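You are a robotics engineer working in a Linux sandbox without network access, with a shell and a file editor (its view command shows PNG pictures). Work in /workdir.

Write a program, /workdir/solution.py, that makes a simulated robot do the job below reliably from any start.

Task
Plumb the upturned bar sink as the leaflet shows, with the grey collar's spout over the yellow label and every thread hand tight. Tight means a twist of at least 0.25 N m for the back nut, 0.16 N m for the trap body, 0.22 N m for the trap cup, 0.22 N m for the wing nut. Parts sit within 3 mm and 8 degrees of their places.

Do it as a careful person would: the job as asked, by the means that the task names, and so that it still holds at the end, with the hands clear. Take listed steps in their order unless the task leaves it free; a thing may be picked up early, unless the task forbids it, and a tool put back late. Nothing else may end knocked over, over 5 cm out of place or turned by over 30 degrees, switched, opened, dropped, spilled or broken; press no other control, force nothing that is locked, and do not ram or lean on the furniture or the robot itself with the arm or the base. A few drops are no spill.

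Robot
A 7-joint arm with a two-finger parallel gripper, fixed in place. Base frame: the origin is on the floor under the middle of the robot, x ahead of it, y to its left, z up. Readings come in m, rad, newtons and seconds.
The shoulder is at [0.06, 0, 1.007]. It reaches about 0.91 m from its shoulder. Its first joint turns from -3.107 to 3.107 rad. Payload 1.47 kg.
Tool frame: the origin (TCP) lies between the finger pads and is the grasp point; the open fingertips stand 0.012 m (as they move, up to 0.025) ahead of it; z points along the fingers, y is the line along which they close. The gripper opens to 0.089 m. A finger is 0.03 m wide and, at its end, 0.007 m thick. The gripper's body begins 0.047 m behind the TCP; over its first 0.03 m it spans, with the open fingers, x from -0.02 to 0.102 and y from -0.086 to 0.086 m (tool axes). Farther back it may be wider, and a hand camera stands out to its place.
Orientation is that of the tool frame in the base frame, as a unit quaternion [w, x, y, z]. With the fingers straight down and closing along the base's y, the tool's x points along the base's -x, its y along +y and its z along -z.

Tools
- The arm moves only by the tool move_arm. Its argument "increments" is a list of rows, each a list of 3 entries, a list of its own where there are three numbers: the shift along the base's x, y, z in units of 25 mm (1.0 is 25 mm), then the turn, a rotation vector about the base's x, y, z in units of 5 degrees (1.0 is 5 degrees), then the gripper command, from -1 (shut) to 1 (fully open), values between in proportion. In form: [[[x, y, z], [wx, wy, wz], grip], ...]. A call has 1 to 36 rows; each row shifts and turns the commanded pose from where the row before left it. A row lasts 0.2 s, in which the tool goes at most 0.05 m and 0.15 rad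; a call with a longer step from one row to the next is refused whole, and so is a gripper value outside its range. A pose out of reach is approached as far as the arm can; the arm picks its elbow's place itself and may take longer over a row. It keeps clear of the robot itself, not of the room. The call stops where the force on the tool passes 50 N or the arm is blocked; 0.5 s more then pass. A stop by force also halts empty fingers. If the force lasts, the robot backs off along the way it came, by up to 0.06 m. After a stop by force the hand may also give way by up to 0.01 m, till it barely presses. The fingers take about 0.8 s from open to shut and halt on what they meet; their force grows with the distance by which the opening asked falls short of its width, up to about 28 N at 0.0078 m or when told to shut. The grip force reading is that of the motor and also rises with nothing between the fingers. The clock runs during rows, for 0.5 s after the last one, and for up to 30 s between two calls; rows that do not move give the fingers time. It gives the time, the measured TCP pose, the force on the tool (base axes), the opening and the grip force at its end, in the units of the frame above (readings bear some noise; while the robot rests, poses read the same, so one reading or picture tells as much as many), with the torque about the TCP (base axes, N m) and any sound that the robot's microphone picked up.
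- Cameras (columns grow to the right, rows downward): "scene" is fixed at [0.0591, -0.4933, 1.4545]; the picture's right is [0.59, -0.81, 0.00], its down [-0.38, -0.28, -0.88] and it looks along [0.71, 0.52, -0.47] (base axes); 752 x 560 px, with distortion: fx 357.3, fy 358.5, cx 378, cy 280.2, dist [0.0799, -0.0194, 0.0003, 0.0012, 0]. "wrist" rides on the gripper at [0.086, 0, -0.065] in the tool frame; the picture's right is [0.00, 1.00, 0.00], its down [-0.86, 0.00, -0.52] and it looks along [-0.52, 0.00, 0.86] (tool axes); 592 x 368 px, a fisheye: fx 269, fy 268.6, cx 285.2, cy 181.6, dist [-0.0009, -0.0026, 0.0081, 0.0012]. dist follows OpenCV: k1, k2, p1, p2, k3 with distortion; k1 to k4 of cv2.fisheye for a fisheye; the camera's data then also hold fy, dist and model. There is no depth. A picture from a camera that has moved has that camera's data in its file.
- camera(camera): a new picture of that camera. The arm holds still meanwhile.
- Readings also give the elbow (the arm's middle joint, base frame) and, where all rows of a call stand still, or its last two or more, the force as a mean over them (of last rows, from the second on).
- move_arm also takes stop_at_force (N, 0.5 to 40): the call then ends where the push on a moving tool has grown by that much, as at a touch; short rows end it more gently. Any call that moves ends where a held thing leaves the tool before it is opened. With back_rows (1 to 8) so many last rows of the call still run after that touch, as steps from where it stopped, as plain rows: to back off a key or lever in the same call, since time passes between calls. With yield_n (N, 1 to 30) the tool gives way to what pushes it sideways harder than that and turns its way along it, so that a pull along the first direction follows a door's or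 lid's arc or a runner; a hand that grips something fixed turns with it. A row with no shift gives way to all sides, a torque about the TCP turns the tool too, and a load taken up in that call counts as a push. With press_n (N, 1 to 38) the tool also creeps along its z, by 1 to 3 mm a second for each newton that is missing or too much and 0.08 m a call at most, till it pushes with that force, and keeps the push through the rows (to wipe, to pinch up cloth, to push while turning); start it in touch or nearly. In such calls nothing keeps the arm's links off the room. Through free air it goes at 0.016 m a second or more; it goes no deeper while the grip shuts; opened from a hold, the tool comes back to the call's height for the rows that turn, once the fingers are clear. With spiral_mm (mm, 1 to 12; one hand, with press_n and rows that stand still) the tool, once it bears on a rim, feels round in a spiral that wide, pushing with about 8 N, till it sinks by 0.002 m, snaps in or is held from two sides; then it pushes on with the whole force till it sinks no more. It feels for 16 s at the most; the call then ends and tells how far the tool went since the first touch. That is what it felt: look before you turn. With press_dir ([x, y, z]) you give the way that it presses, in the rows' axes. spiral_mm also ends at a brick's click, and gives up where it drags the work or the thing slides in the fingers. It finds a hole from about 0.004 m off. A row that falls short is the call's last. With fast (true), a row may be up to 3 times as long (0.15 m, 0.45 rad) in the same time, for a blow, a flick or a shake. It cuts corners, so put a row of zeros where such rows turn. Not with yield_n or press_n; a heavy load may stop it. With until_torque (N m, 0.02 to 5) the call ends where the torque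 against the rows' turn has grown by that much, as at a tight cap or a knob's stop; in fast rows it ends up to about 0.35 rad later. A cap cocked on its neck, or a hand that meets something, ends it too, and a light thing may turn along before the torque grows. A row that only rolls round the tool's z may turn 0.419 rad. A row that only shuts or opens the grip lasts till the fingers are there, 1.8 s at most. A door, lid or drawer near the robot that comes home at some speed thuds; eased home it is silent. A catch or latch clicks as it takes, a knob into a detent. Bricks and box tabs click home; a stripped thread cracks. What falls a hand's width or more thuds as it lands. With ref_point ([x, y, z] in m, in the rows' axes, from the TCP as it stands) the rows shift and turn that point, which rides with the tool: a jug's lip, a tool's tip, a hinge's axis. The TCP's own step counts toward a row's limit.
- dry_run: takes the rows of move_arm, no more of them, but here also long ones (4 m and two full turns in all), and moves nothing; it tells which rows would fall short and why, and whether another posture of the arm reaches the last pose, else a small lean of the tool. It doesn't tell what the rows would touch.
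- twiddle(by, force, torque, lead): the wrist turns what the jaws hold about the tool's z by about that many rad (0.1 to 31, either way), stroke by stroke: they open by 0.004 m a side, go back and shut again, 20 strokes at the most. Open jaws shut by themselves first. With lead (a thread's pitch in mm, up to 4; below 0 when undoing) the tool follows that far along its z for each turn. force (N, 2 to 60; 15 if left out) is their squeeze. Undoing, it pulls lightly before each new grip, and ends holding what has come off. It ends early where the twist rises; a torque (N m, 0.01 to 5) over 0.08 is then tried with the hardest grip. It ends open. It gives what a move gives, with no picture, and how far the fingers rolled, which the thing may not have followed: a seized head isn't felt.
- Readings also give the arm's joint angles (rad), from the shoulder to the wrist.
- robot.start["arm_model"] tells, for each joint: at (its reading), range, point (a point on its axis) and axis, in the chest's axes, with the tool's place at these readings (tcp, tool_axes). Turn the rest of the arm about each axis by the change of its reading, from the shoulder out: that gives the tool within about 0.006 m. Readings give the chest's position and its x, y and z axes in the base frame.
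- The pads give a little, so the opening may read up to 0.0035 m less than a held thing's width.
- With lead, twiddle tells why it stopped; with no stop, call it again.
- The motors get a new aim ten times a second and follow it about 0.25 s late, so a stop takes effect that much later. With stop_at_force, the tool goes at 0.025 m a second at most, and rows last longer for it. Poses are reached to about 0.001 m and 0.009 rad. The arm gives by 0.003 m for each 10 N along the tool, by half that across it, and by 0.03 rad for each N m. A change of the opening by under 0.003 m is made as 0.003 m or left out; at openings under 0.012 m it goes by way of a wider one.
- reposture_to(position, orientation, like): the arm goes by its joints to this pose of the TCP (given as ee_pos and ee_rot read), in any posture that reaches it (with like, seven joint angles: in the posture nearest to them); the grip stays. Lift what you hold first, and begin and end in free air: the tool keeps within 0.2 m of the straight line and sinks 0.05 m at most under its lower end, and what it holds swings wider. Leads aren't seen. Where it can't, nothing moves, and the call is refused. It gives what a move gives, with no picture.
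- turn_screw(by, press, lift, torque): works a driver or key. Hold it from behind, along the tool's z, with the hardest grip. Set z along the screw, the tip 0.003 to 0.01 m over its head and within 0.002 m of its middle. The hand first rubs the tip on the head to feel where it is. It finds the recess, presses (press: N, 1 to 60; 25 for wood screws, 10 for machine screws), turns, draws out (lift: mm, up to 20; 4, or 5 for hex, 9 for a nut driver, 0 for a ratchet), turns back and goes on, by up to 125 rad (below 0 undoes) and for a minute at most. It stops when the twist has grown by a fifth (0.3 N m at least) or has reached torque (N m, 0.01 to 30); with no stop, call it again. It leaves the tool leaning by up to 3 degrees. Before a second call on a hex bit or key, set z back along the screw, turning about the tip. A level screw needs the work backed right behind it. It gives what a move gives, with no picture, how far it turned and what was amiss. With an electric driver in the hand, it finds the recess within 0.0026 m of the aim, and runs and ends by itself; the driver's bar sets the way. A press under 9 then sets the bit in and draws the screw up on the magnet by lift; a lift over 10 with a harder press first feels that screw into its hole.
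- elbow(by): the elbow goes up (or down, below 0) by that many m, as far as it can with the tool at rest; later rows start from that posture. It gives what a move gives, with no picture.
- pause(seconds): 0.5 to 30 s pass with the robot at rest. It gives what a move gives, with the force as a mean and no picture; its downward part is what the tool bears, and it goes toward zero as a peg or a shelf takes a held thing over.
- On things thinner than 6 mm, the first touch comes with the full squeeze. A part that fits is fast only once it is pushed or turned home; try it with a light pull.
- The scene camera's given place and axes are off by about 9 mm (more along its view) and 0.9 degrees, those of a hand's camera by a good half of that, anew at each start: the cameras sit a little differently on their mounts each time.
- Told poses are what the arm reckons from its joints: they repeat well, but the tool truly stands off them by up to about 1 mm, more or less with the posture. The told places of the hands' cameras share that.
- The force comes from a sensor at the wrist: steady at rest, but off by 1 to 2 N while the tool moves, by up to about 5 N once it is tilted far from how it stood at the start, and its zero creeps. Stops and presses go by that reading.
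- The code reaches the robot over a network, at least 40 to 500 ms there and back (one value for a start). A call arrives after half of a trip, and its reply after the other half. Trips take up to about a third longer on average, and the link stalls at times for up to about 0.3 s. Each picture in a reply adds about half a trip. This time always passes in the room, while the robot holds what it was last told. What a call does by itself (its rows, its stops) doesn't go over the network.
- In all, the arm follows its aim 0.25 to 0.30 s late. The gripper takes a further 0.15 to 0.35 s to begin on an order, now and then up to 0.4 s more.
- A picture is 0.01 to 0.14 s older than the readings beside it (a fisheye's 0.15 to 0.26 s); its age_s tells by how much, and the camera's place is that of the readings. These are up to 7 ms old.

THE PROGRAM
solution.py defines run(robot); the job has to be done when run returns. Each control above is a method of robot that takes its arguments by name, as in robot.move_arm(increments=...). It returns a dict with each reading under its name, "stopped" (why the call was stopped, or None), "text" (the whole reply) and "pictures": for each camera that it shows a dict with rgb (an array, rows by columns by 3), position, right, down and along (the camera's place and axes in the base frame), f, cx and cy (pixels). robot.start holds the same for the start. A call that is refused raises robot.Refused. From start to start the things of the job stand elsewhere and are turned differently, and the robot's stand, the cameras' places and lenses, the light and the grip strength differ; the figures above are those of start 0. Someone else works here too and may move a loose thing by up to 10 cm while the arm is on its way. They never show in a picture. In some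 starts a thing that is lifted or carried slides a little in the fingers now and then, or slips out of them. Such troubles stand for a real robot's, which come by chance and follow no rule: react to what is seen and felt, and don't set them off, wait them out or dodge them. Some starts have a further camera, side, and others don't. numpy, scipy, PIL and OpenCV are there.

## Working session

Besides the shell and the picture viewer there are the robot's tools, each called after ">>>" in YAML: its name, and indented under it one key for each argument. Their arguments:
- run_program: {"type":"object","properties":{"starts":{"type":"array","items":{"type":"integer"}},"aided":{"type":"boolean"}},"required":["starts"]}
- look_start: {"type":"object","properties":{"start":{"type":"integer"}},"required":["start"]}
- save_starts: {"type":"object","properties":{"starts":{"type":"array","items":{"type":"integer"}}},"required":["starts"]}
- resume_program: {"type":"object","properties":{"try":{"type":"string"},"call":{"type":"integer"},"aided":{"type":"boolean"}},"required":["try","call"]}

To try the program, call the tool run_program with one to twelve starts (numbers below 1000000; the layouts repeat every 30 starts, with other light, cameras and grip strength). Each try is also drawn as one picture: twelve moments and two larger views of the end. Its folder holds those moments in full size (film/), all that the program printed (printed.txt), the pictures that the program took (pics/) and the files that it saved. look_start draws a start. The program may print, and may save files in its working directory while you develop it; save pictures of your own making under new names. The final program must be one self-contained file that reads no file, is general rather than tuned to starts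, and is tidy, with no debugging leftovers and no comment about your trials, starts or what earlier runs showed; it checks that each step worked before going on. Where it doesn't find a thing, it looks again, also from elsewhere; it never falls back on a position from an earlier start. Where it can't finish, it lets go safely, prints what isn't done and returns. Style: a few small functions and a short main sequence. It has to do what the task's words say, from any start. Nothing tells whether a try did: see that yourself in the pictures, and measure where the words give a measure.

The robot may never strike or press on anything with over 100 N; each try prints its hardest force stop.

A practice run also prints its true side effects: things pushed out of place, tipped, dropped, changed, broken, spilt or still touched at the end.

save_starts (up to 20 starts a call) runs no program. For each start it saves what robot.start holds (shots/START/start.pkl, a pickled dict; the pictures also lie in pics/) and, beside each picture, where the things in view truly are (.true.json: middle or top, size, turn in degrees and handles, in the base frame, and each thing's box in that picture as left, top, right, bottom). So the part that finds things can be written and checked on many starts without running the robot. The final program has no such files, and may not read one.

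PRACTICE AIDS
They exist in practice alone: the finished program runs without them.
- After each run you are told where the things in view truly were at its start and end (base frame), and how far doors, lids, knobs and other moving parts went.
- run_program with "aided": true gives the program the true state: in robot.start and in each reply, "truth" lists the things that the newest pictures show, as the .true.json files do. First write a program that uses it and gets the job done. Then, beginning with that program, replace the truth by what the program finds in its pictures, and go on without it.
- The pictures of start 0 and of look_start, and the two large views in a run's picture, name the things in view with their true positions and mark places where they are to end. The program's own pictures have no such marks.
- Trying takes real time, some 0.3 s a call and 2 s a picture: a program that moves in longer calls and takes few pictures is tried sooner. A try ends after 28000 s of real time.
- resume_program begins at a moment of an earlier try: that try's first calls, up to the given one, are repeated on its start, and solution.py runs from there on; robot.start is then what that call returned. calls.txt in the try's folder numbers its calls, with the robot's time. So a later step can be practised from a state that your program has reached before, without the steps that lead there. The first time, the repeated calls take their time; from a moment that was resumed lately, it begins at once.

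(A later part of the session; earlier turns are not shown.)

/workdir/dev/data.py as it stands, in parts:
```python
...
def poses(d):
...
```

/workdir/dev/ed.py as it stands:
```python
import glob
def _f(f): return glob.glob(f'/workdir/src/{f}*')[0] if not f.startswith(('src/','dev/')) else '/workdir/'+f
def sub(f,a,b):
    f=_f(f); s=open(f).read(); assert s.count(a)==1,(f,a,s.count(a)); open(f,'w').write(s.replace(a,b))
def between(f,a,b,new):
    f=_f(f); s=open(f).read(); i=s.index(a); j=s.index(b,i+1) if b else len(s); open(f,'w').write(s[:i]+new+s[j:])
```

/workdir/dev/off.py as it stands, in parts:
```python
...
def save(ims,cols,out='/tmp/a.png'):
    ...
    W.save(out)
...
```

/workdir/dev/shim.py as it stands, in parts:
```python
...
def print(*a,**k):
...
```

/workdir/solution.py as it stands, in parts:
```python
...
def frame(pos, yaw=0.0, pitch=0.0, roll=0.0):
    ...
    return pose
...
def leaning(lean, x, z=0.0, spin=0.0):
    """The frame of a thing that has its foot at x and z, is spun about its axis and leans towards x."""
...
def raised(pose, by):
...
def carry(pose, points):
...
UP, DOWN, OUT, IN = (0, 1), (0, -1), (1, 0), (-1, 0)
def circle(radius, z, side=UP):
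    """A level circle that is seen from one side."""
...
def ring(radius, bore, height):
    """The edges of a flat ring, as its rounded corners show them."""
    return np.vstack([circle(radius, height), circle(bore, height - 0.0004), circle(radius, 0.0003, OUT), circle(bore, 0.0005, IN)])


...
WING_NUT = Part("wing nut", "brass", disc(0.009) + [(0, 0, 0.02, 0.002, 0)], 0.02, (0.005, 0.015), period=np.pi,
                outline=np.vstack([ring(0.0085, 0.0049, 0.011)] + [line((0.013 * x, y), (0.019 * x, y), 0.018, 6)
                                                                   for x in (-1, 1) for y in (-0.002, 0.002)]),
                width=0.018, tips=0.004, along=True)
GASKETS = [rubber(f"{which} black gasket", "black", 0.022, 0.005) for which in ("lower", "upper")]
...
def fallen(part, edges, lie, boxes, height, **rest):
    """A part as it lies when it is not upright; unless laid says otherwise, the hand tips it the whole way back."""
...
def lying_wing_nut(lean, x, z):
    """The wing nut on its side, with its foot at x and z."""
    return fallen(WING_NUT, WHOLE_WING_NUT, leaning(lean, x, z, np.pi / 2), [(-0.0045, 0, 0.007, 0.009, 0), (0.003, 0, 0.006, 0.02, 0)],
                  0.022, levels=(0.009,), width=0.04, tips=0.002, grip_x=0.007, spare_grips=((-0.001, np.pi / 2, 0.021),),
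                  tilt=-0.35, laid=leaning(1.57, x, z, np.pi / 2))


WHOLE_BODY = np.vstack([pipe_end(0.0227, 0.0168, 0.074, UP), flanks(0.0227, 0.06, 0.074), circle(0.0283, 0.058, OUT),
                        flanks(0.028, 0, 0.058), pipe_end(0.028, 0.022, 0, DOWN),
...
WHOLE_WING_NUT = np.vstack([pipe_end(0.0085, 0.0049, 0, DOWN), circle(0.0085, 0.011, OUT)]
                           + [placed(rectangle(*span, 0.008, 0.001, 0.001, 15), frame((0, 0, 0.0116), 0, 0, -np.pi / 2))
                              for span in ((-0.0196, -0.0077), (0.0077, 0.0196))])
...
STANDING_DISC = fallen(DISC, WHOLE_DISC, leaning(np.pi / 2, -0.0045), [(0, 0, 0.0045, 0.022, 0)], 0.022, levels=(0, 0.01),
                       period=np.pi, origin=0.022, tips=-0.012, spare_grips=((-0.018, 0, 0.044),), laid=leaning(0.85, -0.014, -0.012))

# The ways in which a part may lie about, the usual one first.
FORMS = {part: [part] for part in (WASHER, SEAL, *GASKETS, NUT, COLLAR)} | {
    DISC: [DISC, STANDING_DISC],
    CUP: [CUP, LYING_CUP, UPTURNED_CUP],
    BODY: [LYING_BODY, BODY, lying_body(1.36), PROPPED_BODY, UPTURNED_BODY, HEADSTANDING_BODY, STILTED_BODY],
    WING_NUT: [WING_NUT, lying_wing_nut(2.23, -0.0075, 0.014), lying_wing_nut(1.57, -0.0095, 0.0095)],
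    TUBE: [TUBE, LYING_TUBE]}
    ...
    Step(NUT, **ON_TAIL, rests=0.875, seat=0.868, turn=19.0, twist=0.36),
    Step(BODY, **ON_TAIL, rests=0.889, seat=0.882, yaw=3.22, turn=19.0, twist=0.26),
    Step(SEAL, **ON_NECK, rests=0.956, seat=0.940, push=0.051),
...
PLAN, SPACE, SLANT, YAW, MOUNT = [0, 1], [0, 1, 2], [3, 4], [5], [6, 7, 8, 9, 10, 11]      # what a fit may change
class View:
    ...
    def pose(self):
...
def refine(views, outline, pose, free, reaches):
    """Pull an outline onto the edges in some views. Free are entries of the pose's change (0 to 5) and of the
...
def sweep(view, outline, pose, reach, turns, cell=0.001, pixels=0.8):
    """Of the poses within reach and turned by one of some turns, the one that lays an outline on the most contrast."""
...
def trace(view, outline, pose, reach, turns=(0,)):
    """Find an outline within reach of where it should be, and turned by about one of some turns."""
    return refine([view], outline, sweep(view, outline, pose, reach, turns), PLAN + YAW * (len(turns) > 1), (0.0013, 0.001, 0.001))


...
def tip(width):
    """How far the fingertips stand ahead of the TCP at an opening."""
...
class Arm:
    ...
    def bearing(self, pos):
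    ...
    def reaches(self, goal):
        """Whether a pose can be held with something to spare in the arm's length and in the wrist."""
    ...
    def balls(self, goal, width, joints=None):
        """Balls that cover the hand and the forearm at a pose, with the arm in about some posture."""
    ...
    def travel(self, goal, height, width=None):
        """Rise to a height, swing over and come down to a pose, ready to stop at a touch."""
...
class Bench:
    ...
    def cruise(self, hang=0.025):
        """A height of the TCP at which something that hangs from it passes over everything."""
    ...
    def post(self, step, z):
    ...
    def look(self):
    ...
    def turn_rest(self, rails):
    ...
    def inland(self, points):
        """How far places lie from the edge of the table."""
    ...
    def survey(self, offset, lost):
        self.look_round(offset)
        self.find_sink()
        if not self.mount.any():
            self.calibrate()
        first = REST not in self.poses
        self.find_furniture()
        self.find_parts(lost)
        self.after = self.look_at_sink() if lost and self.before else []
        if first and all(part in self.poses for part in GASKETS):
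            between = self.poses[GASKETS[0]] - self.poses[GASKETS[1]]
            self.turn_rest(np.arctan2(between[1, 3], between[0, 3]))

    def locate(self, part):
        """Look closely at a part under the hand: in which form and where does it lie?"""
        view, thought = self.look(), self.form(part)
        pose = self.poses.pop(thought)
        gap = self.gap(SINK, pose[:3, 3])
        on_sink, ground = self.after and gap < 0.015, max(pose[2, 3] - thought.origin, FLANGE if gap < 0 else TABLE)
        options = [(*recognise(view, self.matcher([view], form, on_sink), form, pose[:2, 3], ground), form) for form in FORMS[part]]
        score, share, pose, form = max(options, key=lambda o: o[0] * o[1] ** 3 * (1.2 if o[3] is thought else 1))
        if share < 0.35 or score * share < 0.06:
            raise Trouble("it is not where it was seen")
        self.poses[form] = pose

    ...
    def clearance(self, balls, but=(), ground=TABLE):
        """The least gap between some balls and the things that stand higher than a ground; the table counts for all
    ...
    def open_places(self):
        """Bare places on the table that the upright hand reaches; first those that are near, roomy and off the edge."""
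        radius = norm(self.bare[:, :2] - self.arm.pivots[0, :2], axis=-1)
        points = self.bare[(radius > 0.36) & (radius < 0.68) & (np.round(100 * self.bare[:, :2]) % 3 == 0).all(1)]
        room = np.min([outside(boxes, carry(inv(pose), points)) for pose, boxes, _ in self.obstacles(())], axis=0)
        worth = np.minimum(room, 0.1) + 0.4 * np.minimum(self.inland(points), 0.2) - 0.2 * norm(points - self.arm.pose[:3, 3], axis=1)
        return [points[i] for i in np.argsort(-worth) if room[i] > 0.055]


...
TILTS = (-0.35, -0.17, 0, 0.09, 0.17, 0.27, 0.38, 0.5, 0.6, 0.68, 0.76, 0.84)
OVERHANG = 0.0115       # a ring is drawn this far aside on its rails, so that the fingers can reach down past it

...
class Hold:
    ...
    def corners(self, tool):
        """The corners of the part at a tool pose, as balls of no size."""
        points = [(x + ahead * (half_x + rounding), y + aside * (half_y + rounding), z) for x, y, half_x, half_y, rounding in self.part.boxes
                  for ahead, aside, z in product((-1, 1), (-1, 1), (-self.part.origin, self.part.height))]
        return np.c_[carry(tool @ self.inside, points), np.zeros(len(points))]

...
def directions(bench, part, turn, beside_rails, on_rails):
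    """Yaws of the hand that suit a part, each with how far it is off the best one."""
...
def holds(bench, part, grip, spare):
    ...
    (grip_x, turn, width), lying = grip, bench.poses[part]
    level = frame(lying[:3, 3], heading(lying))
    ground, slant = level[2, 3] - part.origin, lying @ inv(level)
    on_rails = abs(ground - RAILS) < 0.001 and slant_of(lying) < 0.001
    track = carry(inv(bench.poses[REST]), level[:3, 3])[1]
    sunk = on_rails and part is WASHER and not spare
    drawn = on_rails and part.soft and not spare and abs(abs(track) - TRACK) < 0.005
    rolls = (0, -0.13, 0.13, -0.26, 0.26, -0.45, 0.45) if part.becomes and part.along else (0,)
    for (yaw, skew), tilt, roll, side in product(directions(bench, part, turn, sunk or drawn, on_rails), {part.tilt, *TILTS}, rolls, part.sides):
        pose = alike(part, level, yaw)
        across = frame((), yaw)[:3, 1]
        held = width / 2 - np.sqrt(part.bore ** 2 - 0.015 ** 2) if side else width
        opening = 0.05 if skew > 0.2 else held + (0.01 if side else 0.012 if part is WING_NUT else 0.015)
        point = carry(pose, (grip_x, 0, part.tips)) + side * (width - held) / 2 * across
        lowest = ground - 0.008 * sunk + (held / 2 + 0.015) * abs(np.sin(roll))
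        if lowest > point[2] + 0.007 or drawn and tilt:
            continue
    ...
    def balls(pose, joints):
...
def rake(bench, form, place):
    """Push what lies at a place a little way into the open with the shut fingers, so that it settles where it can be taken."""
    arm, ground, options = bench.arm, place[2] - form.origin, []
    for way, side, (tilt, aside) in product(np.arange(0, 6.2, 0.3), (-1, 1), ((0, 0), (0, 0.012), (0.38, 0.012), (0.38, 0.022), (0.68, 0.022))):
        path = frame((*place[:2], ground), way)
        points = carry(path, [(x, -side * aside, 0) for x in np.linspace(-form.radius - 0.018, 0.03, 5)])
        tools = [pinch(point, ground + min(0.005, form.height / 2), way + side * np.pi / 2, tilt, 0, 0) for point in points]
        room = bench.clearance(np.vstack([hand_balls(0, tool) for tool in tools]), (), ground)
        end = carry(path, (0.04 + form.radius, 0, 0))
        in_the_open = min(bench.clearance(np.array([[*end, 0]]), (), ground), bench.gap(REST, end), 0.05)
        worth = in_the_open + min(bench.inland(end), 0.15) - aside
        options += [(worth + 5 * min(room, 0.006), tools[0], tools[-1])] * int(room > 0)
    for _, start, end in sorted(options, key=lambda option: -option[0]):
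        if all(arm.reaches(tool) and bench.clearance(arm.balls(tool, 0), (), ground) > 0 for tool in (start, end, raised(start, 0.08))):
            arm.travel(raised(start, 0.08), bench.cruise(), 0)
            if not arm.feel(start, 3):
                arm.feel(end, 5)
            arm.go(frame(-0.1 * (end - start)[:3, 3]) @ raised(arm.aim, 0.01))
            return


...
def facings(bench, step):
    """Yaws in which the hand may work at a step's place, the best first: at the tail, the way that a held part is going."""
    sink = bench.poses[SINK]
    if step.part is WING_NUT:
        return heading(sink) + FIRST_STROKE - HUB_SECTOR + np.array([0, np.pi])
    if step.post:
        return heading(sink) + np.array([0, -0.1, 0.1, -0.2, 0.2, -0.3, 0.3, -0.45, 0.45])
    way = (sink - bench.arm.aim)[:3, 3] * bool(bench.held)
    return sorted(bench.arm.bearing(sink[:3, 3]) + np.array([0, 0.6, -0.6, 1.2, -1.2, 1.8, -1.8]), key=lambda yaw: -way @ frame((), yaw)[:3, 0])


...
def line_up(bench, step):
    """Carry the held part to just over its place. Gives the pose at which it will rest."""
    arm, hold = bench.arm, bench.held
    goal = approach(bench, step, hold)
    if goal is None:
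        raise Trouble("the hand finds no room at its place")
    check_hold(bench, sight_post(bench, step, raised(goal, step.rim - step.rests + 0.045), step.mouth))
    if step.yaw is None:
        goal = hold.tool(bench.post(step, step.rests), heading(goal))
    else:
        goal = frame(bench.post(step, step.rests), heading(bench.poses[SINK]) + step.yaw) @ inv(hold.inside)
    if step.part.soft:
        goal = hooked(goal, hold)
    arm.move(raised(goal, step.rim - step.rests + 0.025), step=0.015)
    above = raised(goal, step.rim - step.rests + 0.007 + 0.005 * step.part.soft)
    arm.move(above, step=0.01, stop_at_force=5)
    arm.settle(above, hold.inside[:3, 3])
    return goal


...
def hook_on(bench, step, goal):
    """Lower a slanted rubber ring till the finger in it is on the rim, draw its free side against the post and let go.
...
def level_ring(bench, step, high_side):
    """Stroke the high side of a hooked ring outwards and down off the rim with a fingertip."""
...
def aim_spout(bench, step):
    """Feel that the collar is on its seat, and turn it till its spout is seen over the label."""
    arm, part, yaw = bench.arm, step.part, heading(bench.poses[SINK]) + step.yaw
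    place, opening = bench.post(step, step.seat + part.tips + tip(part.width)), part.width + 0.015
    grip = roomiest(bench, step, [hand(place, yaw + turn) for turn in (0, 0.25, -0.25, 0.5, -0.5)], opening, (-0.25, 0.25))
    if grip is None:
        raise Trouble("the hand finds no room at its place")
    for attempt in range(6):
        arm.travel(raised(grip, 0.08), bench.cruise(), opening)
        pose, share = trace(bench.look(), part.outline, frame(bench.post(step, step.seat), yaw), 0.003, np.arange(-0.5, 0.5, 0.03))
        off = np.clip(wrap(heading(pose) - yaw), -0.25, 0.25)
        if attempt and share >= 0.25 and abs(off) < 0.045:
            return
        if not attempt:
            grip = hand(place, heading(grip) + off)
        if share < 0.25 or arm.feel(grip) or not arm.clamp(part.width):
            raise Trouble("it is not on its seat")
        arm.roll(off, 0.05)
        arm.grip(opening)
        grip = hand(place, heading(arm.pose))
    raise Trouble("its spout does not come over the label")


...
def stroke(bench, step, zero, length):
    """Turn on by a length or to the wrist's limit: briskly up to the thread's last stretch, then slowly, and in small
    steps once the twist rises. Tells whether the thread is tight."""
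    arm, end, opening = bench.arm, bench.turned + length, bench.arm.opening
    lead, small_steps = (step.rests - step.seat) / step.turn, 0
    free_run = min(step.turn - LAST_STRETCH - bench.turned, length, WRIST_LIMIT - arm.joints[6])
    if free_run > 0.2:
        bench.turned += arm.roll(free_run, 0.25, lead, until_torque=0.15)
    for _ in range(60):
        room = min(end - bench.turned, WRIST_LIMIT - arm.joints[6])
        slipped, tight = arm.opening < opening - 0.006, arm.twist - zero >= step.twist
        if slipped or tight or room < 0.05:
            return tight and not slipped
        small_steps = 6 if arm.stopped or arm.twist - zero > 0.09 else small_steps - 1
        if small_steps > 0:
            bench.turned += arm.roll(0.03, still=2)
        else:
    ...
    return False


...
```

```bash
cd /workdir/dev && cat > p.py <<'E'
from ed import *
sub('1_','yaw=3.22, turn=19.0','yaw=np.pi, turn=19.0')
sub('6_','for _ in range(60):','for _ in range(90):')
sub('6_','small_steps = 6 if','small_steps = 9 if')
sub('6_','arm.roll(0.03, still=2)','arm.roll(0.02, still=2)')
sub('1_','''    return np.vstack([circle(radius, height), circle(bore, height - 0.0004), circle(radius, 0.0003, OUT), circle(bore, 0.0005, IN)])''',
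'''    return np.vstack([circle(radius, height), circle(bore, height - 0.0004),
                      circle(radius, 0.0003, OUT), circle(bore, 0.0005, IN)])''')
between('1_','    return fallen(WING_NUT, WHOLE_WING_NUT','WHOLE_BODY = ','''    return fallen(WING_NUT, WHOLE_WING_NUT, leaning(lean, x, z, np.pi / 2),
                  [(-0.0045, 0, 0.007, 0.009, 0), (0.003, 0, 0.006, 0.02, 0)], 0.022, levels=(0.009,), width=0.04, tips=0.002,
                  grip_x=0.007, spare_grips=((-0.001, np.pi / 2, 0.021),), tilt=-0.35, laid=leaning(1.57, x, z, np.pi / 2))


''')
sub('1_','''spare_grips=((-0.018, 0, 0.044),), laid=''','''spare_grips=((-0.018, 0, 0.044),),
                       laid=''')
sub('2_','''    return refine([view], outline, sweep(view, outline, pose, reach, turns), PLAN + YAW * (len(turns) > 1), (0.0013, 0.001, 0.001))''',
'''    rough = sweep(view, outline, pose, reach, turns)
    return refine([view], outline, rough, PLAN + YAW * (len(turns) > 1), (0.0013, 0.001, 0.001))''')
sub('4_','''pose[:2, 3], ground), form) for form in FORMS[part]]''','''pose[:2, 3], ground), form)
                   for form in FORMS[part]]''')
sub('4_','''        worth = np.minimum(room, 0.1) + 0.4 * np.minimum(self.inland(points), 0.2) - 0.2 * norm(points - self.arm.pose[:3, 3], axis=1)''',
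'''        way = norm(points - self.arm.pose[:3, 3], axis=1)
        worth = np.minimum(room, 0.1) + 0.4 * np.minimum(self.inland(points), 0.2) - 0.2 * way''')
sub('4_','''            between = self.poses[GASKETS[0]] - self.poses[GASKETS[1]]
            self.turn_rest(np.arctan2(between[1, 3], between[0, 3]))''','''            apart = self.poses[GASKETS[0]] - self.poses[GASKETS[1]]
            self.turn_rest(np.arctan2(apart[1, 3], apart[0, 3]))''')
sub('5_','''(half_y + rounding), z) for x, y, half_x''','''(half_y + rounding), z)
                  for x, y, half_x''')
sub('5_','''    for (yaw, skew), tilt, roll, side in product(directions(bench, part, turn, sunk or drawn, on_rails), {part.tilt, *TILTS}, rolls, part.sides):''',
'''    yaws = directions(bench, part, turn, sunk or drawn, on_rails)
    for (yaw, skew), tilt, roll, side in product(yaws, {part.tilt, *TILTS}, rolls, part.sides):''')
sub('5_','''    for way, side, (tilt, aside) in product(np.arange(0, 6.2, 0.3), (-1, 1), ((0, 0), (0, 0.012), (0.38, 0.012), (0.38, 0.022), (0.68, 0.022))):''',
'''    for way, side, (tilt, aside) in product(np.arange(0, 6.2, 0.3), (-1, 1), RAKES):''')
sub('5_','''OVERHANG = 0.0115''','''RAKES = ((0, 0), (0, 0.012), (0.38, 0.012), (0.38, 0.022), (0.68, 0.022))       # tilt, way aside from a part's middle
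OVERHANG = 0.0115''')
sub('5_','''        if all(arm.reaches(tool) and bench.clearance(arm.balls(tool, 0), (), ground) > 0 for tool in (start, end, raised(start, 0.08))):
            arm.travel(raised(start, 0.08), bench.cruise(), 0)''','''        above = raised(start, 0.08)
        if all(arm.reaches(tool) and bench.clearance(arm.balls(tool, 0), (), ground) > 0 for tool in (start, end, above)):
            arm.travel(above, bench.cruise(), 0)''')
sub('6_','''    return sorted(bench.arm.bearing(sink[:3, 3]) + np.array([0, 0.6, -0.6, 1.2, -1.2, 1.8, -1.8]), key=lambda yaw: -way @ frame((), yaw)[:3, 0])''',
'''    yaws = bench.arm.bearing(sink[:3, 3]) + np.array([0, 0.6, -0.6, 1.2, -1.2, 1.8, -1.8])
    return sorted(yaws, key=lambda yaw: -way @ frame((), yaw)[:3, 0])''')
sub('6_','''        pose, share = trace(bench.look(), part.outline, frame(bench.post(step, step.seat), yaw), 0.003, np.arange(-0.5, 0.5, 0.03))''',
'''        pose, share = trace(bench.look(), part.outline, seated, 0.003, np.arange(-0.5, 0.5, 0.03))''')
sub('6_','''    place, opening = bench.post(step, step.seat + part.tips + tip(part.width)), part.width + 0.015
''','''    seated, opening = frame(bench.post(step, step.seat), yaw), part.width + 0.015
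    place = carry(seated, (0, 0, part.tips + tip(part.width)))
''')
sub('6_','''    if step.part.soft:
        return level_ring(bench, step, hook_on(bench, step, goal))
''','''    if step.part.soft:
        level_ring(bench, step, hook_on(bench, step, goal))
        return
''')
E
python3 p.py; cd ..; python3 dev/final.py; sed -n '/^def free_hand/,$p' solution.py
```

```text
unused in refine {'mount'}
long holds 29
1668 lines
def free_hand(bench):
    arm = bench.arm
    arm.aim = arm.pose
    if bench.held and arm.holds:
        set_aside(bench)
    elif arm.holds:
        arm.grip(arm.opening + 0.012)
    bench.held = None


def fit(bench, step):
    """Do a step. After any trouble, look at the whole table again. A part that was let go on its post is twice taken
    to be there, and so is one that lies nowhere else."""
    bench.turned, bench.in_vain, bench.missed, bench.before, bench.after, on_post = 0.0, [], [], [], [], 0
    for attempt in range(ATTEMPTS):
        try:
            if attempt or not bench.form(step.part):
                free_hand(bench)
                bench.survey((0, 0.12, -0.12)[attempt % 3], step.part if attempt and not bench.form(step.part) else None)
            if not on_post and (bench.form(step.part) or seek(bench, step)):
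                put_on(bench, step)
                on_post = 2
            finish(bench, step)
        except (Trouble, bench.arm.robot.Refused) as trouble:
            print(f"{step.part.name}: {trouble}")
            on_post = max(on_post - 1, 0)
        else:
            bench.loose.remove(step.part)
            bench.stack.append((step.plan, step.seat + step.part.height))
            return True
    return False


def withdraw(bench):
    """Put down whatever is still held, and lift the hand clear."""
    arm = bench.arm
    try:
        free_hand(bench)
    except (Trouble, arm.robot.Refused):
        arm.feel(raised(arm.pose, TABLE - arm.pose[2, 3]), 3, step=0.02)
        arm.grip(arm.opening + 0.012)
    for pose in arm.way_up(arm.pose, bench.cruise(0.06)):
        arm.go(pose)


def run(robot):
    bench, to_do = Bench(Arm(robot)), list(STEPS)
    while to_do and fit(bench, to_do[0]):
        to_do.pop(0)
    withdraw(bench)
    print(f"Not done: {', '.join(step.part.name for step in to_do)}" if to_do else "All parts are fitted.")
```

```bash
cd /workdir/dev && cat > p.py <<'E'
from ed import *
sub('6_','''        except (Trouble, bench.arm.robot.Refused) as trouble:''','''        except Exception as trouble:        # besides a Trouble: a refused call, or a fit that fails on a poor picture''')
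E
python3 p.py; cd ..; python3 dev/final.py; python3 -c "import solution"; cp solution.py /tmp/final_068.py
```

```text
unused in refine {'mount'}
long holds 29
1668 lines
```

>>> run_program:
  starts: [402,403,404,405,406,407,408,409,410,411,412,413]

```text
start 402: the program ran to its end; ended at 1415 s after 839 calls; force stops 0; side effects: none; picture: runs/068_start402/film.png
truly, at the start (base frame, m): bar sink middle [0.477, 0.195, 0.818], turned -90.0 degrees; black gasket middle [0.476, 0.499, 0.758], turned -86.0 degrees; overflow collar middle [0.662, 0.351, 0.749], turned -65.0 degrees; black gasket middle [0.482, 0.423, 0.758], turned -86.0 degrees; dip tube middle [0.62, 0.002, 0.777], turned 39.0 degrees; red seal middle [0.552, 0.505, 0.758], turned -86.0 degrees; blue washer middle [0.558, 0.429, 0.758], turned -86.0 degrees; clamp disc middle [0.65, 0.128, 0.744], turned -113.0 degrees; back nut middle [0.687, 0.226, 0.746], turned 24.0 degrees; trap body middle [0.521, -0.037, 0.765], turned -71.0 degrees; trap cup middle [0.464, -0.142, 0.768], turned 85.0 degrees; wing nut middle [0.536, -0.119, 0.75], turned 147.0 degrees
truly, at the end (base frame, m): bar sink middle [0.477, 0.195, 0.818], turned -90.0 degrees; black gasket middle [0.477, 0.229, 0.842], turned 101.0 degrees; overflow collar middle [0.478, 0.244, 0.854], turned -90.0 degrees; black gasket middle [0.478, 0.23, 0.865], turned 100.0 degrees; red seal middle [0.478, 0.23, 0.942], turned 97.0 degrees; clamp disc middle [0.477, 0.085, 0.752], turned 144.0 degrees; back nut middle [0.477, 0.23, 0.874], turned -170.0 degrees; trap body middle [0.493, 0.23, 0.919], turned -90.0 degrees; trap cup middle [0.477, 0.23, 0.973], turned -170.0 degrees; wing nut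 middle [0.477, 0.085, 0.767], turned -72.0 degrees; seal rest middle [0.517, 0.464, 0.748], turned -86.0 degrees
wing nut: it is not where it was seen
All parts are fitted.

start 403: the program ran to its end; ended at 1626 s after 899 calls; force stops 0; side effects: none; picture: runs/068_start403/film.png
truly, at the start (base frame, m): bar sink middle [0.495, 0.162, 0.818], turned -7.0 degrees; black gasket middle [0.516, 0.444, 0.758], turned -102.0 degrees; overflow collar middle [0.721, 0.333, 0.749], turned 113.0 degrees; black gasket middle [0.5, 0.369, 0.758], turned -102.0 degrees; dip tube middle [0.519, -0.238, 0.777], turned -22.0 degrees; red seal middle [0.59, 0.428, 0.758], turned -102.0 degrees; blue washer middle [0.574, 0.354, 0.758], turned -102.0 degrees; clamp disc middle [0.705, -0.193, 0.744], turned 42.0 degrees; back nut middle [0.503, 0.574, 0.746], turned 108.0 degrees; trap body middle [0.552, -0.14, 0.765], turned 14.0 degrees; trap cup middle [0.721, -0.026, 0.768], turned -16.0 degrees; wing nut middle [0.373, -0.08, 0.75], turned 27.0 degrees
truly, at the end (base frame, m): bar sink middle [0.493, 0.163, 0.818], turned -7.0 degrees; black gasket middle [0.459, 0.167, 0.865], turned 83.0 degrees; overflow collar middle [0.444, 0.169, 0.854], turned -6.0 degrees; black gasket middle [0.459, 0.167, 0.842], turned 95.0 degrees; dip tube middle [0.458, 0.167, 0.944], turned 88.0 degrees; red seal middle [0.459, 0.168, 0.942], turned 83.0 degrees; blue washer middle [0.602, 0.149, 0.746], turned 163.0 degrees; clamp disc middle [0.602, 0.149, 0.752], turned 51.0 degrees; back nut middle [0.458, 0.167, 0.874], turned -18.0 degrees; trap body middle [0.459, 0.183, 0.919], turned -5.0 degrees; trap cup middle [0.458, 0.167, 0.973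], turned 94.0 degrees; wing nut middle [0.602, 0.149, 0.767], turned 12.0 degrees
overflow collar: the lift was stopped (stopped in row 1: the held thing left the tool; the commanded pose is now the measured one)
overflow collar: the hand did not get through (stopped in row 1: the held thing left the tool; the commanded pose is now the measured one)
back nut: a move was stopped (the held thing left the tool; the commanded pose is now the measured one)
All parts are fitted.

start 404: the program ran to its end; ended at 1566 s after 866 calls; force stops 0; side effects: none; picture: runs/068_start404/film.png
truly, at the start (base frame, m): bar sink middle [0.46, 0.238, 0.818], turned -86.0 degrees; black gasket middle [0.388, 0.559, 0.758], turned -87.0 degrees; overflow collar middle [0.709, 0.523, 0.749], turned -28.0 degrees; black gasket middle [0.391, 0.484, 0.758], turned -87.0 degrees; dip tube middle [0.541, -0.162, 0.777], turned -19.0 degrees; red seal middle [0.464, 0.563, 0.758], turned -87.0 degrees; blue washer middle [0.467, 0.487, 0.758], turned -87.0 degrees; clamp disc middle [0.465, -0.041, 0.744], turned 72.0 degrees; back nut middle [0.581, 0.498, 0.746], turned -122.0 degrees; trap body middle [0.631, -0.062, 0.765], turned 104.0 degrees; trap cup middle [0.343, -0.014, 0.768], turned 170.0 degrees; wing nut middle [0.646, 0.188, 0.75], turned 145.0 degrees; seal rest middle [0.427, 0.523, 0.748], turned -87.0 degrees
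truly, at the end (base frame, m): bar sink middle [0.459, 0.238, 0.818], turned -86.0 degrees; black gasket middle [0.457, 0.273, 0.865], turned 114.0 degrees; overflow collar middle [0.456, 0.286, 0.854], turned -84.0 degrees; black gasket middle [0.457, 0.273, 0.842], turned 121.0 degrees; red seal middle [0.457, 0.273, 0.942], turned 111.0 degrees; clamp disc middle [0.467, 0.129, 0.752], turned -12.0 degrees; back nut middle [0.457, 0.273, 0.874], turned -91.0 degrees; trap body middle [0.472, 0.274, 0.919], turned -86.0 degrees; trap cup middle [0.457, 0.273, 0.973], turned -173.0 degrees; wing nut middle [0.467, 0.128, 0.767], turned -55.0 degrees
trap cup: a move was stopped (the held thing left the tool; the commanded pose is now the measured one)
All parts are fitted.

start 405: the program ran to its end; ended at 1536 s after 884 calls; force stops 0; side effects: none; picture: runs/068_start405/film.png
truly, at the start (base frame, m): bar sink middle [0.513, 0.097, 0.818], turned -93.0 degrees; black gasket middle [0.506, 0.398, 0.758], turned -91.0 degrees; overflow collar middle [0.751, 0.256, 0.749], turned -171.0 degrees; black gasket middle [0.504, 0.322, 0.758], turned -91.0 degrees; dip tube middle [0.684, 0.032, 0.777], turned -122.0 degrees; red seal middle [0.582, 0.397, 0.758], turned -91.0 degrees; blue washer middle [0.58, 0.321, 0.758], turned -91.0 degrees; clamp disc middle [0.73, 0.165, 0.744], turned -34.0 degrees; back nut middle [0.732, 0.426, 0.746], turned 62.0 degrees; trap body middle [0.559, -0.365, 0.765], turned -19.0 degrees; trap cup middle [0.66, -0.162, 0.768], turned 65.0 degrees; wing nut middle [0.715, -0.048, 0.75], turned -75.0 degrees
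truly, at the end (base frame, m): bar sink middle [0.514, 0.097, 0.818], turned -93.0 degrees; black gasket middle [0.516, 0.132, 0.865], turned 87.0 degrees; overflow collar middle [0.515, 0.146, 0.854], turned -92.0 degrees; black gasket middle [0.516, 0.132, 0.842], turned 90.0 degrees; dip tube middle [0.515, 0.132, 0.944], turned -16.0 degrees; red seal middle [0.516, 0.132, 0.942], turned 81.0 degrees; blue washer middle [0.509, -0.013, 0.746], turned 87.0 degrees; clamp disc middle [0.508, -0.013, 0.752], turned -139.0 degrees; back nut middle [0.515, 0.132, 0.874], turned 73.0 degrees; trap body middle [0.531, 0.131, 0.919], turned -93.0 degrees; trap cup middle [0.515, 0.132, 0.973], turned -179.0 degrees; wing nut middle [0.509, -0.013, 0.767], turned 107.0 degrees; seal rest middle [0.543, 0.359, 0.748], turned -91.0 degrees
back nut: a move was stopped (the held thing left the tool; the commanded pose is now the measured one)
All parts are fitted.

start 406: the program ran to its end; ended at 1542 s after 841 calls; force stops 0; side effects: none; picture: runs/068_start406/film.png
truly, at the start (base frame, m): bar sink middle [0.492, 0.126, 0.818], turned -78.0 degrees; black gasket middle [0.498, 0.465, 0.758], turned -103.0 degrees; overflow collar middle [0.709, 0.185, 0.749], turned -65.0 degrees; black gasket middle [0.481, 0.391, 0.758], turned -103.0 degrees; dip tube middle [0.75, 0.078, 0.777], turned 85.0 degrees; red seal middle [0.572, 0.448, 0.758], turned -103.0 degrees; blue washer middle [0.555, 0.373, 0.758], turned -103.0 degrees; clamp disc middle [0.545, -0.182, 0.744], turned -126.0 degrees; back nut middle [0.728, 0.445, 0.746], turned -134.0 degrees; trap body middle [0.438, -0.261, 0.765], turned 166.0 degrees; trap cup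 middle [0.659, -0.209, 0.768], turned 89.0 degrees; wing nut middle [0.682, -0.031, 0.75], turned 129.0 degrees
truly, at the end (base frame, m): bar sink middle [0.493, 0.126, 0.818], turned -78.0 degrees; black gasket middle [0.487, 0.16, 0.865], turned 100.0 degrees; overflow collar middle [0.483, 0.173, 0.854], turned -78.0 degrees; black gasket middle [0.487, 0.16, 0.842], turned 103.0 degrees; dip tube middle [0.486, 0.161, 0.944], turned -169.0 degrees; red seal middle [0.487, 0.16, 0.942], turned 129.0 degrees; clamp disc middle [0.514, 0.018, 0.752], turned 176.0 degrees; back nut middle [0.486, 0.16, 0.874], turned 82.0 degrees; trap body middle [0.501, 0.163, 0.919], turned -78.0 degrees; trap cup middle [0.486, 0.16, 0.973], turned -144.0 degrees; wing nut middle [0.515, 0.018, 0.767], turned -70.0 degrees
red seal: a move was stopped (the held thing left the tool; the commanded pose is now the measured one)
All parts are fitted.

start 407: the program ran to its end; ended at 1576 s after 774 calls; force stops 0; side effects: none; picture: runs/068_start407/film.png
truly, at the start (base frame, m): bar sink middle [0.52, 0.091, 0.818], turned -180.0 degrees; black gasket middle [0.338, 0.356, 0.758], turned -87.0 degrees; overflow collar middle [0.407, 0.509, 0.749], turned -159.0 degrees; black gasket middle [0.342, 0.28, 0.758], turned -87.0 degrees; dip tube middle [0.544, -0.208, 0.777], turned 106.0 degrees; red seal middle [0.414, 0.36, 0.758], turned -87.0 degrees; blue washer middle [0.418, 0.284, 0.758], turned -87.0 degrees; clamp disc middle [0.354, -0.148, 0.744], turned 142.0 degrees; back nut middle [0.618, 0.477, 0.746], turned -169.0 degrees; trap body middle [0.699, -0.186, 0.765], turned -106.0 degrees; trap cup middle [0.499, -0.1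, 0.768], turned -21.0 degrees; wing nut middle [0.421, -0.149, 0.75], turned 157.0 degrees
truly, at the end (base frame, m): bar sink middle [0.519, 0.091, 0.818], turned -180.0 degrees; black gasket middle [0.555, 0.092, 0.865], turned 109.0 degrees; overflow collar middle [0.568, 0.091, 0.854], turned -179.0 degrees; black gasket middle [0.553, 0.091, 0.842], turned 149.0 degrees; clamp disc middle [0.409, 0.091, 0.752], turned -15.0 degrees; back nut middle [0.554, 0.091, 0.874], turned 29.0 degrees; trap body middle [0.554, 0.075, 0.919], turned -179.0 degrees; trap cup middle [0.554, 0.091, 0.973], turned 59.0 degrees; wing nut middle [0.409, 0.091, 0.767], turned -164.0 degrees; waste leaflet middle [0.858, 0.174, 0.873], turned -108.0 degrees
All parts are fitted.

start 408: the program ran to its end; ended at 1438 s after 841 calls; force stops 0; side effects: none; picture: runs/068_start408/film.png
truly, at the start (base frame, m): bar sink middle [0.561, 0.159, 0.818], turned -90.0 degrees; black gasket middle [0.5, 0.438, 0.758], turned -90.0 degrees; overflow collar middle [0.664, 0.488, 0.749], turned -102.0 degrees; black gasket middle [0.5, 0.362, 0.758], turned -90.0 degrees; dip tube middle [0.813, -0.215, 0.777], turned 74.0 degrees; red seal middle [0.576, 0.438, 0.758], turned -90.0 degrees; blue washer middle [0.576, 0.362, 0.758], turned -90.0 degrees; clamp disc middle [0.752, 0.096, 0.744], turned -160.0 degrees; back nut middle [0.812, 0.415, 0.746], turned -77.0 degrees; trap body middle [0.589, -0.072, 0.765], turned -125.0 degrees; trap cup middle [0.678, -0.276, 0.768], turned 18.0 degrees; wing nut middle [0.763, -0.125, 0.75], turned -83.0 degrees
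truly, at the end (base frame, m): bar sink middle [0.561, 0.159, 0.818], turned -90.0 degrees; black gasket middle [0.561, 0.194, 0.865], turned 94.0 degrees; overflow collar middle [0.561, 0.208, 0.854], turned -90.0 degrees; black gasket middle [0.562, 0.195, 0.842], turned 133.0 degrees; red seal middle [0.562, 0.194, 0.942], turned 89.0 degrees; clamp disc middle [0.562, 0.05, 0.752], turned 147.0 degrees; back nut middle [0.561, 0.194, 0.874], turned 40.0 degrees; trap body middle [0.576, 0.194, 0.919], turned -90.0 degrees; trap cup middle [0.561, 0.194, 0.973], turned 120.0 degrees; wing nut middle [0.561, 0.049, 0.767], turned -65.0 degrees; seal rest middle [0.538, 0.4, 0.748], turned -90.0 degrees
All parts are fitted.

start 409: the program ran to its end; ended at 1605 s after 821 calls; force stops 0; side effects: none; picture: runs/068_start409/film.png
truly, at the start (base frame, m): bar sink middle [0.556, 0.165, 0.818], turned 3.0 degrees; black gasket middle [0.543, 0.462, 0.758], turned -103.0 degrees; overflow collar middle [0.748, 0.383, 0.749], turned 107.0 degrees; black gasket middle [0.526, 0.388, 0.758], turned -103.0 degrees; dip tube middle [0.473, -0.053, 0.777], turned -123.0 degrees; red seal middle [0.617, 0.445, 0.758], turned -103.0 degrees; blue washer middle [0.6, 0.371, 0.758], turned -103.0 degrees; clamp disc middle [0.675, -0.066, 0.744], turned 127.0 degrees; back nut middle [0.553, 0.577, 0.746], turned -157.0 degrees; trap body middle [0.448, -0.159, 0.765], turned -151.0 degrees; trap cup middle [0.76, -0.086, 0.768], turned -109.0 degrees; wing nut middle [0.734, -0.208, 0.75], turned 2.0 degrees; seal rest middle [0.572, 0.417, 0.748], turned -103.0 degrees
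truly, at the end (base frame, m): bar sink middle [0.556, 0.165, 0.818], turned 3.0 degrees; black gasket middle [0.522, 0.163, 0.865], turned 108.0 degrees; overflow collar middle [0.508, 0.162, 0.854], turned 3.0 degrees; black gasket middle [0.521, 0.164, 0.842], turned 104.0 degrees; dip tube middle [0.521, 0.163, 0.944], turned -34.0 degrees; red seal middle [0.522, 0.163, 0.942], turned 95.0 degrees; blue washer middle [0.666, 0.172, 0.746], turned -174.0 degrees; clamp disc middle [0.666, 0.171, 0.752], turned 137.0 degrees; back nut middle [0.521, 0.163, 0.874], turned 40.0 degrees; trap body middle [0.52, 0.179, 0.919], turned 2.0 degrees; trap cup middle [0.521, 0.163, 0.973], turned 9.0 degrees; wing nut middle [0.666, 0.171, 0.767], turned 16.0 degrees
All parts are fitted.

start 410: the program ran to its end; ended at 1436 s after 830 calls; force stops 0; side effects: none; picture: runs/068_start410/film.png
truly, at the start (base frame, m): bar sink middle [0.511, 0.205, 0.818], turned -97.0 degrees; black gasket middle [0.464, 0.503, 0.758], turned -89.0 degrees; overflow collar middle [0.724, 0.416, 0.749], turned -27.0 degrees; black gasket middle [0.465, 0.427, 0.758], turned -89.0 degrees; dip tube middle [0.657, -0.031, 0.777], turned -168.0 degrees; red seal middle [0.54, 0.504, 0.758], turned -89.0 degrees; blue washer middle [0.541, 0.428, 0.758], turned -89.0 degrees; clamp disc middle [0.494, -0.187, 0.744], turned 118.0 degrees; back nut middle [0.639, 0.642, 0.746], turned 67.0 degrees; trap body middle [0.509, -0.041, 0.765], turned -11.0 degrees; trap cup middle [0.723, 0.174, 0.768], turned 79.0 degrees; wing nut middle [0.7, -0.088, 0.75], turned 8.0 degrees; seal rest middle [0.503, 0.465, 0.748], turned -89.0 degrees
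truly, at the end (base frame, m): bar sink middle [0.511, 0.205, 0.818], turned -97.0 degrees; black gasket middle [0.516, 0.24, 0.865], turned 101.0 degrees; overflow collar middle [0.516, 0.254, 0.854], turned -96.0 degrees; black gasket middle [0.516, 0.24, 0.842], turned 108.0 degrees; red seal middle [0.515, 0.239, 0.942], turned 96.0 degrees; clamp disc middle [0.498, 0.096, 0.752], turned 43.0 degrees; back nut middle [0.515, 0.24, 0.874], turned -178.0 degrees; trap body middle [0.531, 0.238, 0.919], turned -97.0 degrees; trap cup middle [0.515, 0.24, 0.973], turned 179.0 degrees; wing nut middle [0.498, 0.096, 0.767], turned -84.0 degrees; seal rest middle [0.503, 0.465, 0.748], turned -89.0 degrees
All parts are fitted.

start 411: the program ran to its end; ended at 1691 s after 895 calls; force stops 0; side effects: none; picture: runs/068_start411/film.png
truly, at the start (base frame, m): bar sink middle [0.623, 0.105, 0.818], turned 6.0 degrees; black gasket middle [0.513, 0.384, 0.758], turned -93.0 degrees; overflow collar middle [0.723, 0.516, 0.749], turned 148.0 degrees; black gasket middle [0.509, 0.308, 0.758], turned -93.0 degrees; dip tube middle [0.841, -0.117, 0.777], turned -134.0 degrees; red seal middle [0.589, 0.38, 0.758], turned -93.0 degrees; blue washer middle [0.585, 0.304, 0.758], turned -93.0 degrees; clamp disc middle [0.49, -0.174, 0.744], turned 163.0 degrees; back nut middle [0.687, 0.385, 0.746], turned -69.0 degrees; trap body middle [0.594, -0.142, 0.765], turned -100.0 degrees; trap cup middle [0.627, -0.315, 0.768], turned 64.0 degrees; wing nut middle [0.686, -0.076, 0.75], turned 173.0 degrees; seal rest middle [0.549, 0.344, 0.748], turned -93.0 degrees
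truly, at the end (base frame, m): bar sink middle [0.624, 0.105, 0.818], turned 6.0 degrees; black gasket middle [0.59, 0.102, 0.842], turned 119.0 degrees; overflow collar middle [0.576, 0.1, 0.854], turned 6.0 degrees; black gasket middle [0.591, 0.102, 0.865], turned 118.0 degrees; dip tube middle [0.589, 0.101, 0.944], turned -80.0 degrees; red seal middle [0.591, 0.101, 0.942], turned 90.0 degrees; blue washer middle [0.734, 0.117, 0.746], turned -174.0 degrees; clamp disc middle [0.734, 0.116, 0.752], turned 16.0 degrees; back nut middle [0.59, 0.101, 0.874], turned 136.0 degrees; trap body middle [0.588, 0.117, 0.919], turned 7.0 degrees; trap cup middle [0.59, 0.101, 0.973], turned 162.0 degrees; wing nut middle [0.734, 0.117, 0.767], turned -157.0 degrees; seal rest middle [0.549, 0.344, 0.748], turned -93.0 degrees
clamp disc: a move was stopped (the held thing left the tool; the commanded pose is now the measured one)
All parts are fitted.

start 412: the program ran to its end; ended at 1483 s after 894 calls; force stops 0; side effects: none; picture: runs/068_start412/film.png
truly, at the start (base frame, m): bar sink middle [0.615, 0.149, 0.818], turned 166.0 degrees; black gasket middle [0.523, 0.425, 0.758], turned -52.0 degrees; overflow collar middle [0.738, 0.363, 0.749], turned 84.0 degrees; black gasket middle [0.57, 0.365, 0.758], turned -52.0 degrees; dip tube middle [0.505, -0.224, 0.777], turned -34.0 degrees; red seal middle [0.583, 0.471, 0.758], turned -52.0 degrees; blue washer middle [0.63, 0.411, 0.758], turned -52.0 degrees; clamp disc middle [0.691, -0.238, 0.744], turned 16.0 degrees; back nut middle [0.769, 0.479, 0.746], turned 179.0 degrees; trap body middle [0.665, -0.114, 0.765], turned -29.0 degrees; trap cup middle [0.513,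 -0.079, 0.768], turned 55.0 degrees; wing nut middle [0.555, -0.17, 0.75], turned 16.0 degrees
truly, at the end (base frame, m): bar sink middle [0.616, 0.148, 0.818], turned 166.0 degrees; black gasket middle [0.65, 0.14, 0.865], turned 113.0 degrees; overflow collar middle [0.663, 0.136, 0.854], turned 165.0 degrees; black gasket middle [0.65, 0.14, 0.842], turned -55.0 degrees; red seal middle [0.651, 0.139, 0.942], turned 73.0 degrees; clamp disc middle [0.51, 0.174, 0.752], turned -156.0 degrees; back nut middle [0.65, 0.14, 0.874], turned 23.0 degrees; trap body middle [0.646, 0.124, 0.919], turned 167.0 degrees; trap cup middle [0.65, 0.14, 0.973], turned 100.0 degrees; wing nut middle [0.509, 0.174, 0.767], turned 4.0 degrees
All parts are fitted.

start 413: the program ran to its end; ended at 1252 s after 750 calls; force stops 0; side effects: none; picture: runs/068_start413/film.png
truly, at the start (base frame, m): bar sink middle [0.516, 0.094, 0.818], turned -91.0 degrees; black gasket middle [0.436, 0.383, 0.758], turned -93.0 degrees; overflow collar middle [0.726, 0.197, 0.749], turned 95.0 degrees; black gasket middle [0.432, 0.307, 0.758], turned -93.0 degrees; dip tube middle [0.641, -0.275, 0.777], turned -109.0 degrees; red seal middle [0.512, 0.379, 0.758], turned -93.0 degrees; blue washer middle [0.508, 0.303, 0.758], turned -93.0 degrees; clamp disc middle [0.551, -0.306, 0.744], turned 62.0 degrees; back nut middle [0.609, 0.366, 0.746], turned 122.0 degrees; trap body middle [0.671, -0.127, 0.765], turned 157.0 degrees; trap cup middle [0.433, -0.17, 0.768], turned 82.0 degrees; wing nut middle [0.518, -0.164, 0.75], turned -79.0 degrees; seal rest middle [0.472, 0.343, 0.748], turned -93.0 degrees
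truly, at the end (base frame, m): bar sink middle [0.516, 0.094, 0.818], turned -92.0 degrees; black gasket middle [0.518, 0.128, 0.842], turned 124.0 degrees; overflow collar middle [0.517, 0.143, 0.854], turned -90.0 degrees; black gasket middle [0.518, 0.13, 0.865], turned 125.0 degrees; dip tube middle [0.517, 0.128, 0.944], turned 34.0 degrees; red seal middle [0.518, 0.128, 0.942], turned 85.0 degrees; clamp disc middle [0.513, -0.016, 0.752], turned 2.0 degrees; back nut middle [0.517, 0.129, 0.874], turned 29.0 degrees; trap body middle [0.533, 0.129, 0.919], turned -91.0 degrees; trap cup middle [0.517, 0.129, 0.973], turned 175.0 degrees; wing nut middle [0.513, -0.016, 0.767], turned -73.0 degrees; seal rest middle [0.472, 0.343, 0.748], turned -93.0 degrees
All parts are fitted.
```

```bash
cd /workdir; python3 - <<'E'
import glob
from PIL import Image, ImageDraw
ds=sorted(glob.glob('runs/068_*')); S=Image.new('RGB',(4*400,4*250))
for i,d in enumerate(ds):
    f=sorted(glob.glob(d+'/pics/*wrist.png'))[-2]
    im=Image.open(f).convert('RGB').resize((400,250)); ImageDraw.Draw(im).text((3,3),d[-3:],fill='yellow'); S.paste(im,(i%4*400,i//4*250))
print(sorted(glob.glob('runs/068_start407/film/*')))
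fs=sorted(glob.glob('runs/068_start407/film/*.png'))
for i,f in enumerate(fs[-3:]): S.paste(Image.open(f).convert('RGB').resize((336,250)),(i*400,750))
S.save('/tmp/a.png')
E
```

```text
['runs/068_start407/film/00_0s.png', 'runs/068_start407/film/01_43s.png', 'runs/068_start407/film/02_98s.png', 'runs/068_start407/film/03_142s.png', 'runs/068_start407/film/04_228s.png', 'runs/068_start407/film/05_356s.png', 'runs/068_start407/film/06_551s.png', 'runs/068_start407/film/07_726s.png', 'runs/068_start407/film/08_897s.png', 'runs/068_start407/film/09_1055s.png', 'runs/068_start407/film/10_1298s.png', 'runs/068_start407/film/11_1576s.png']
```

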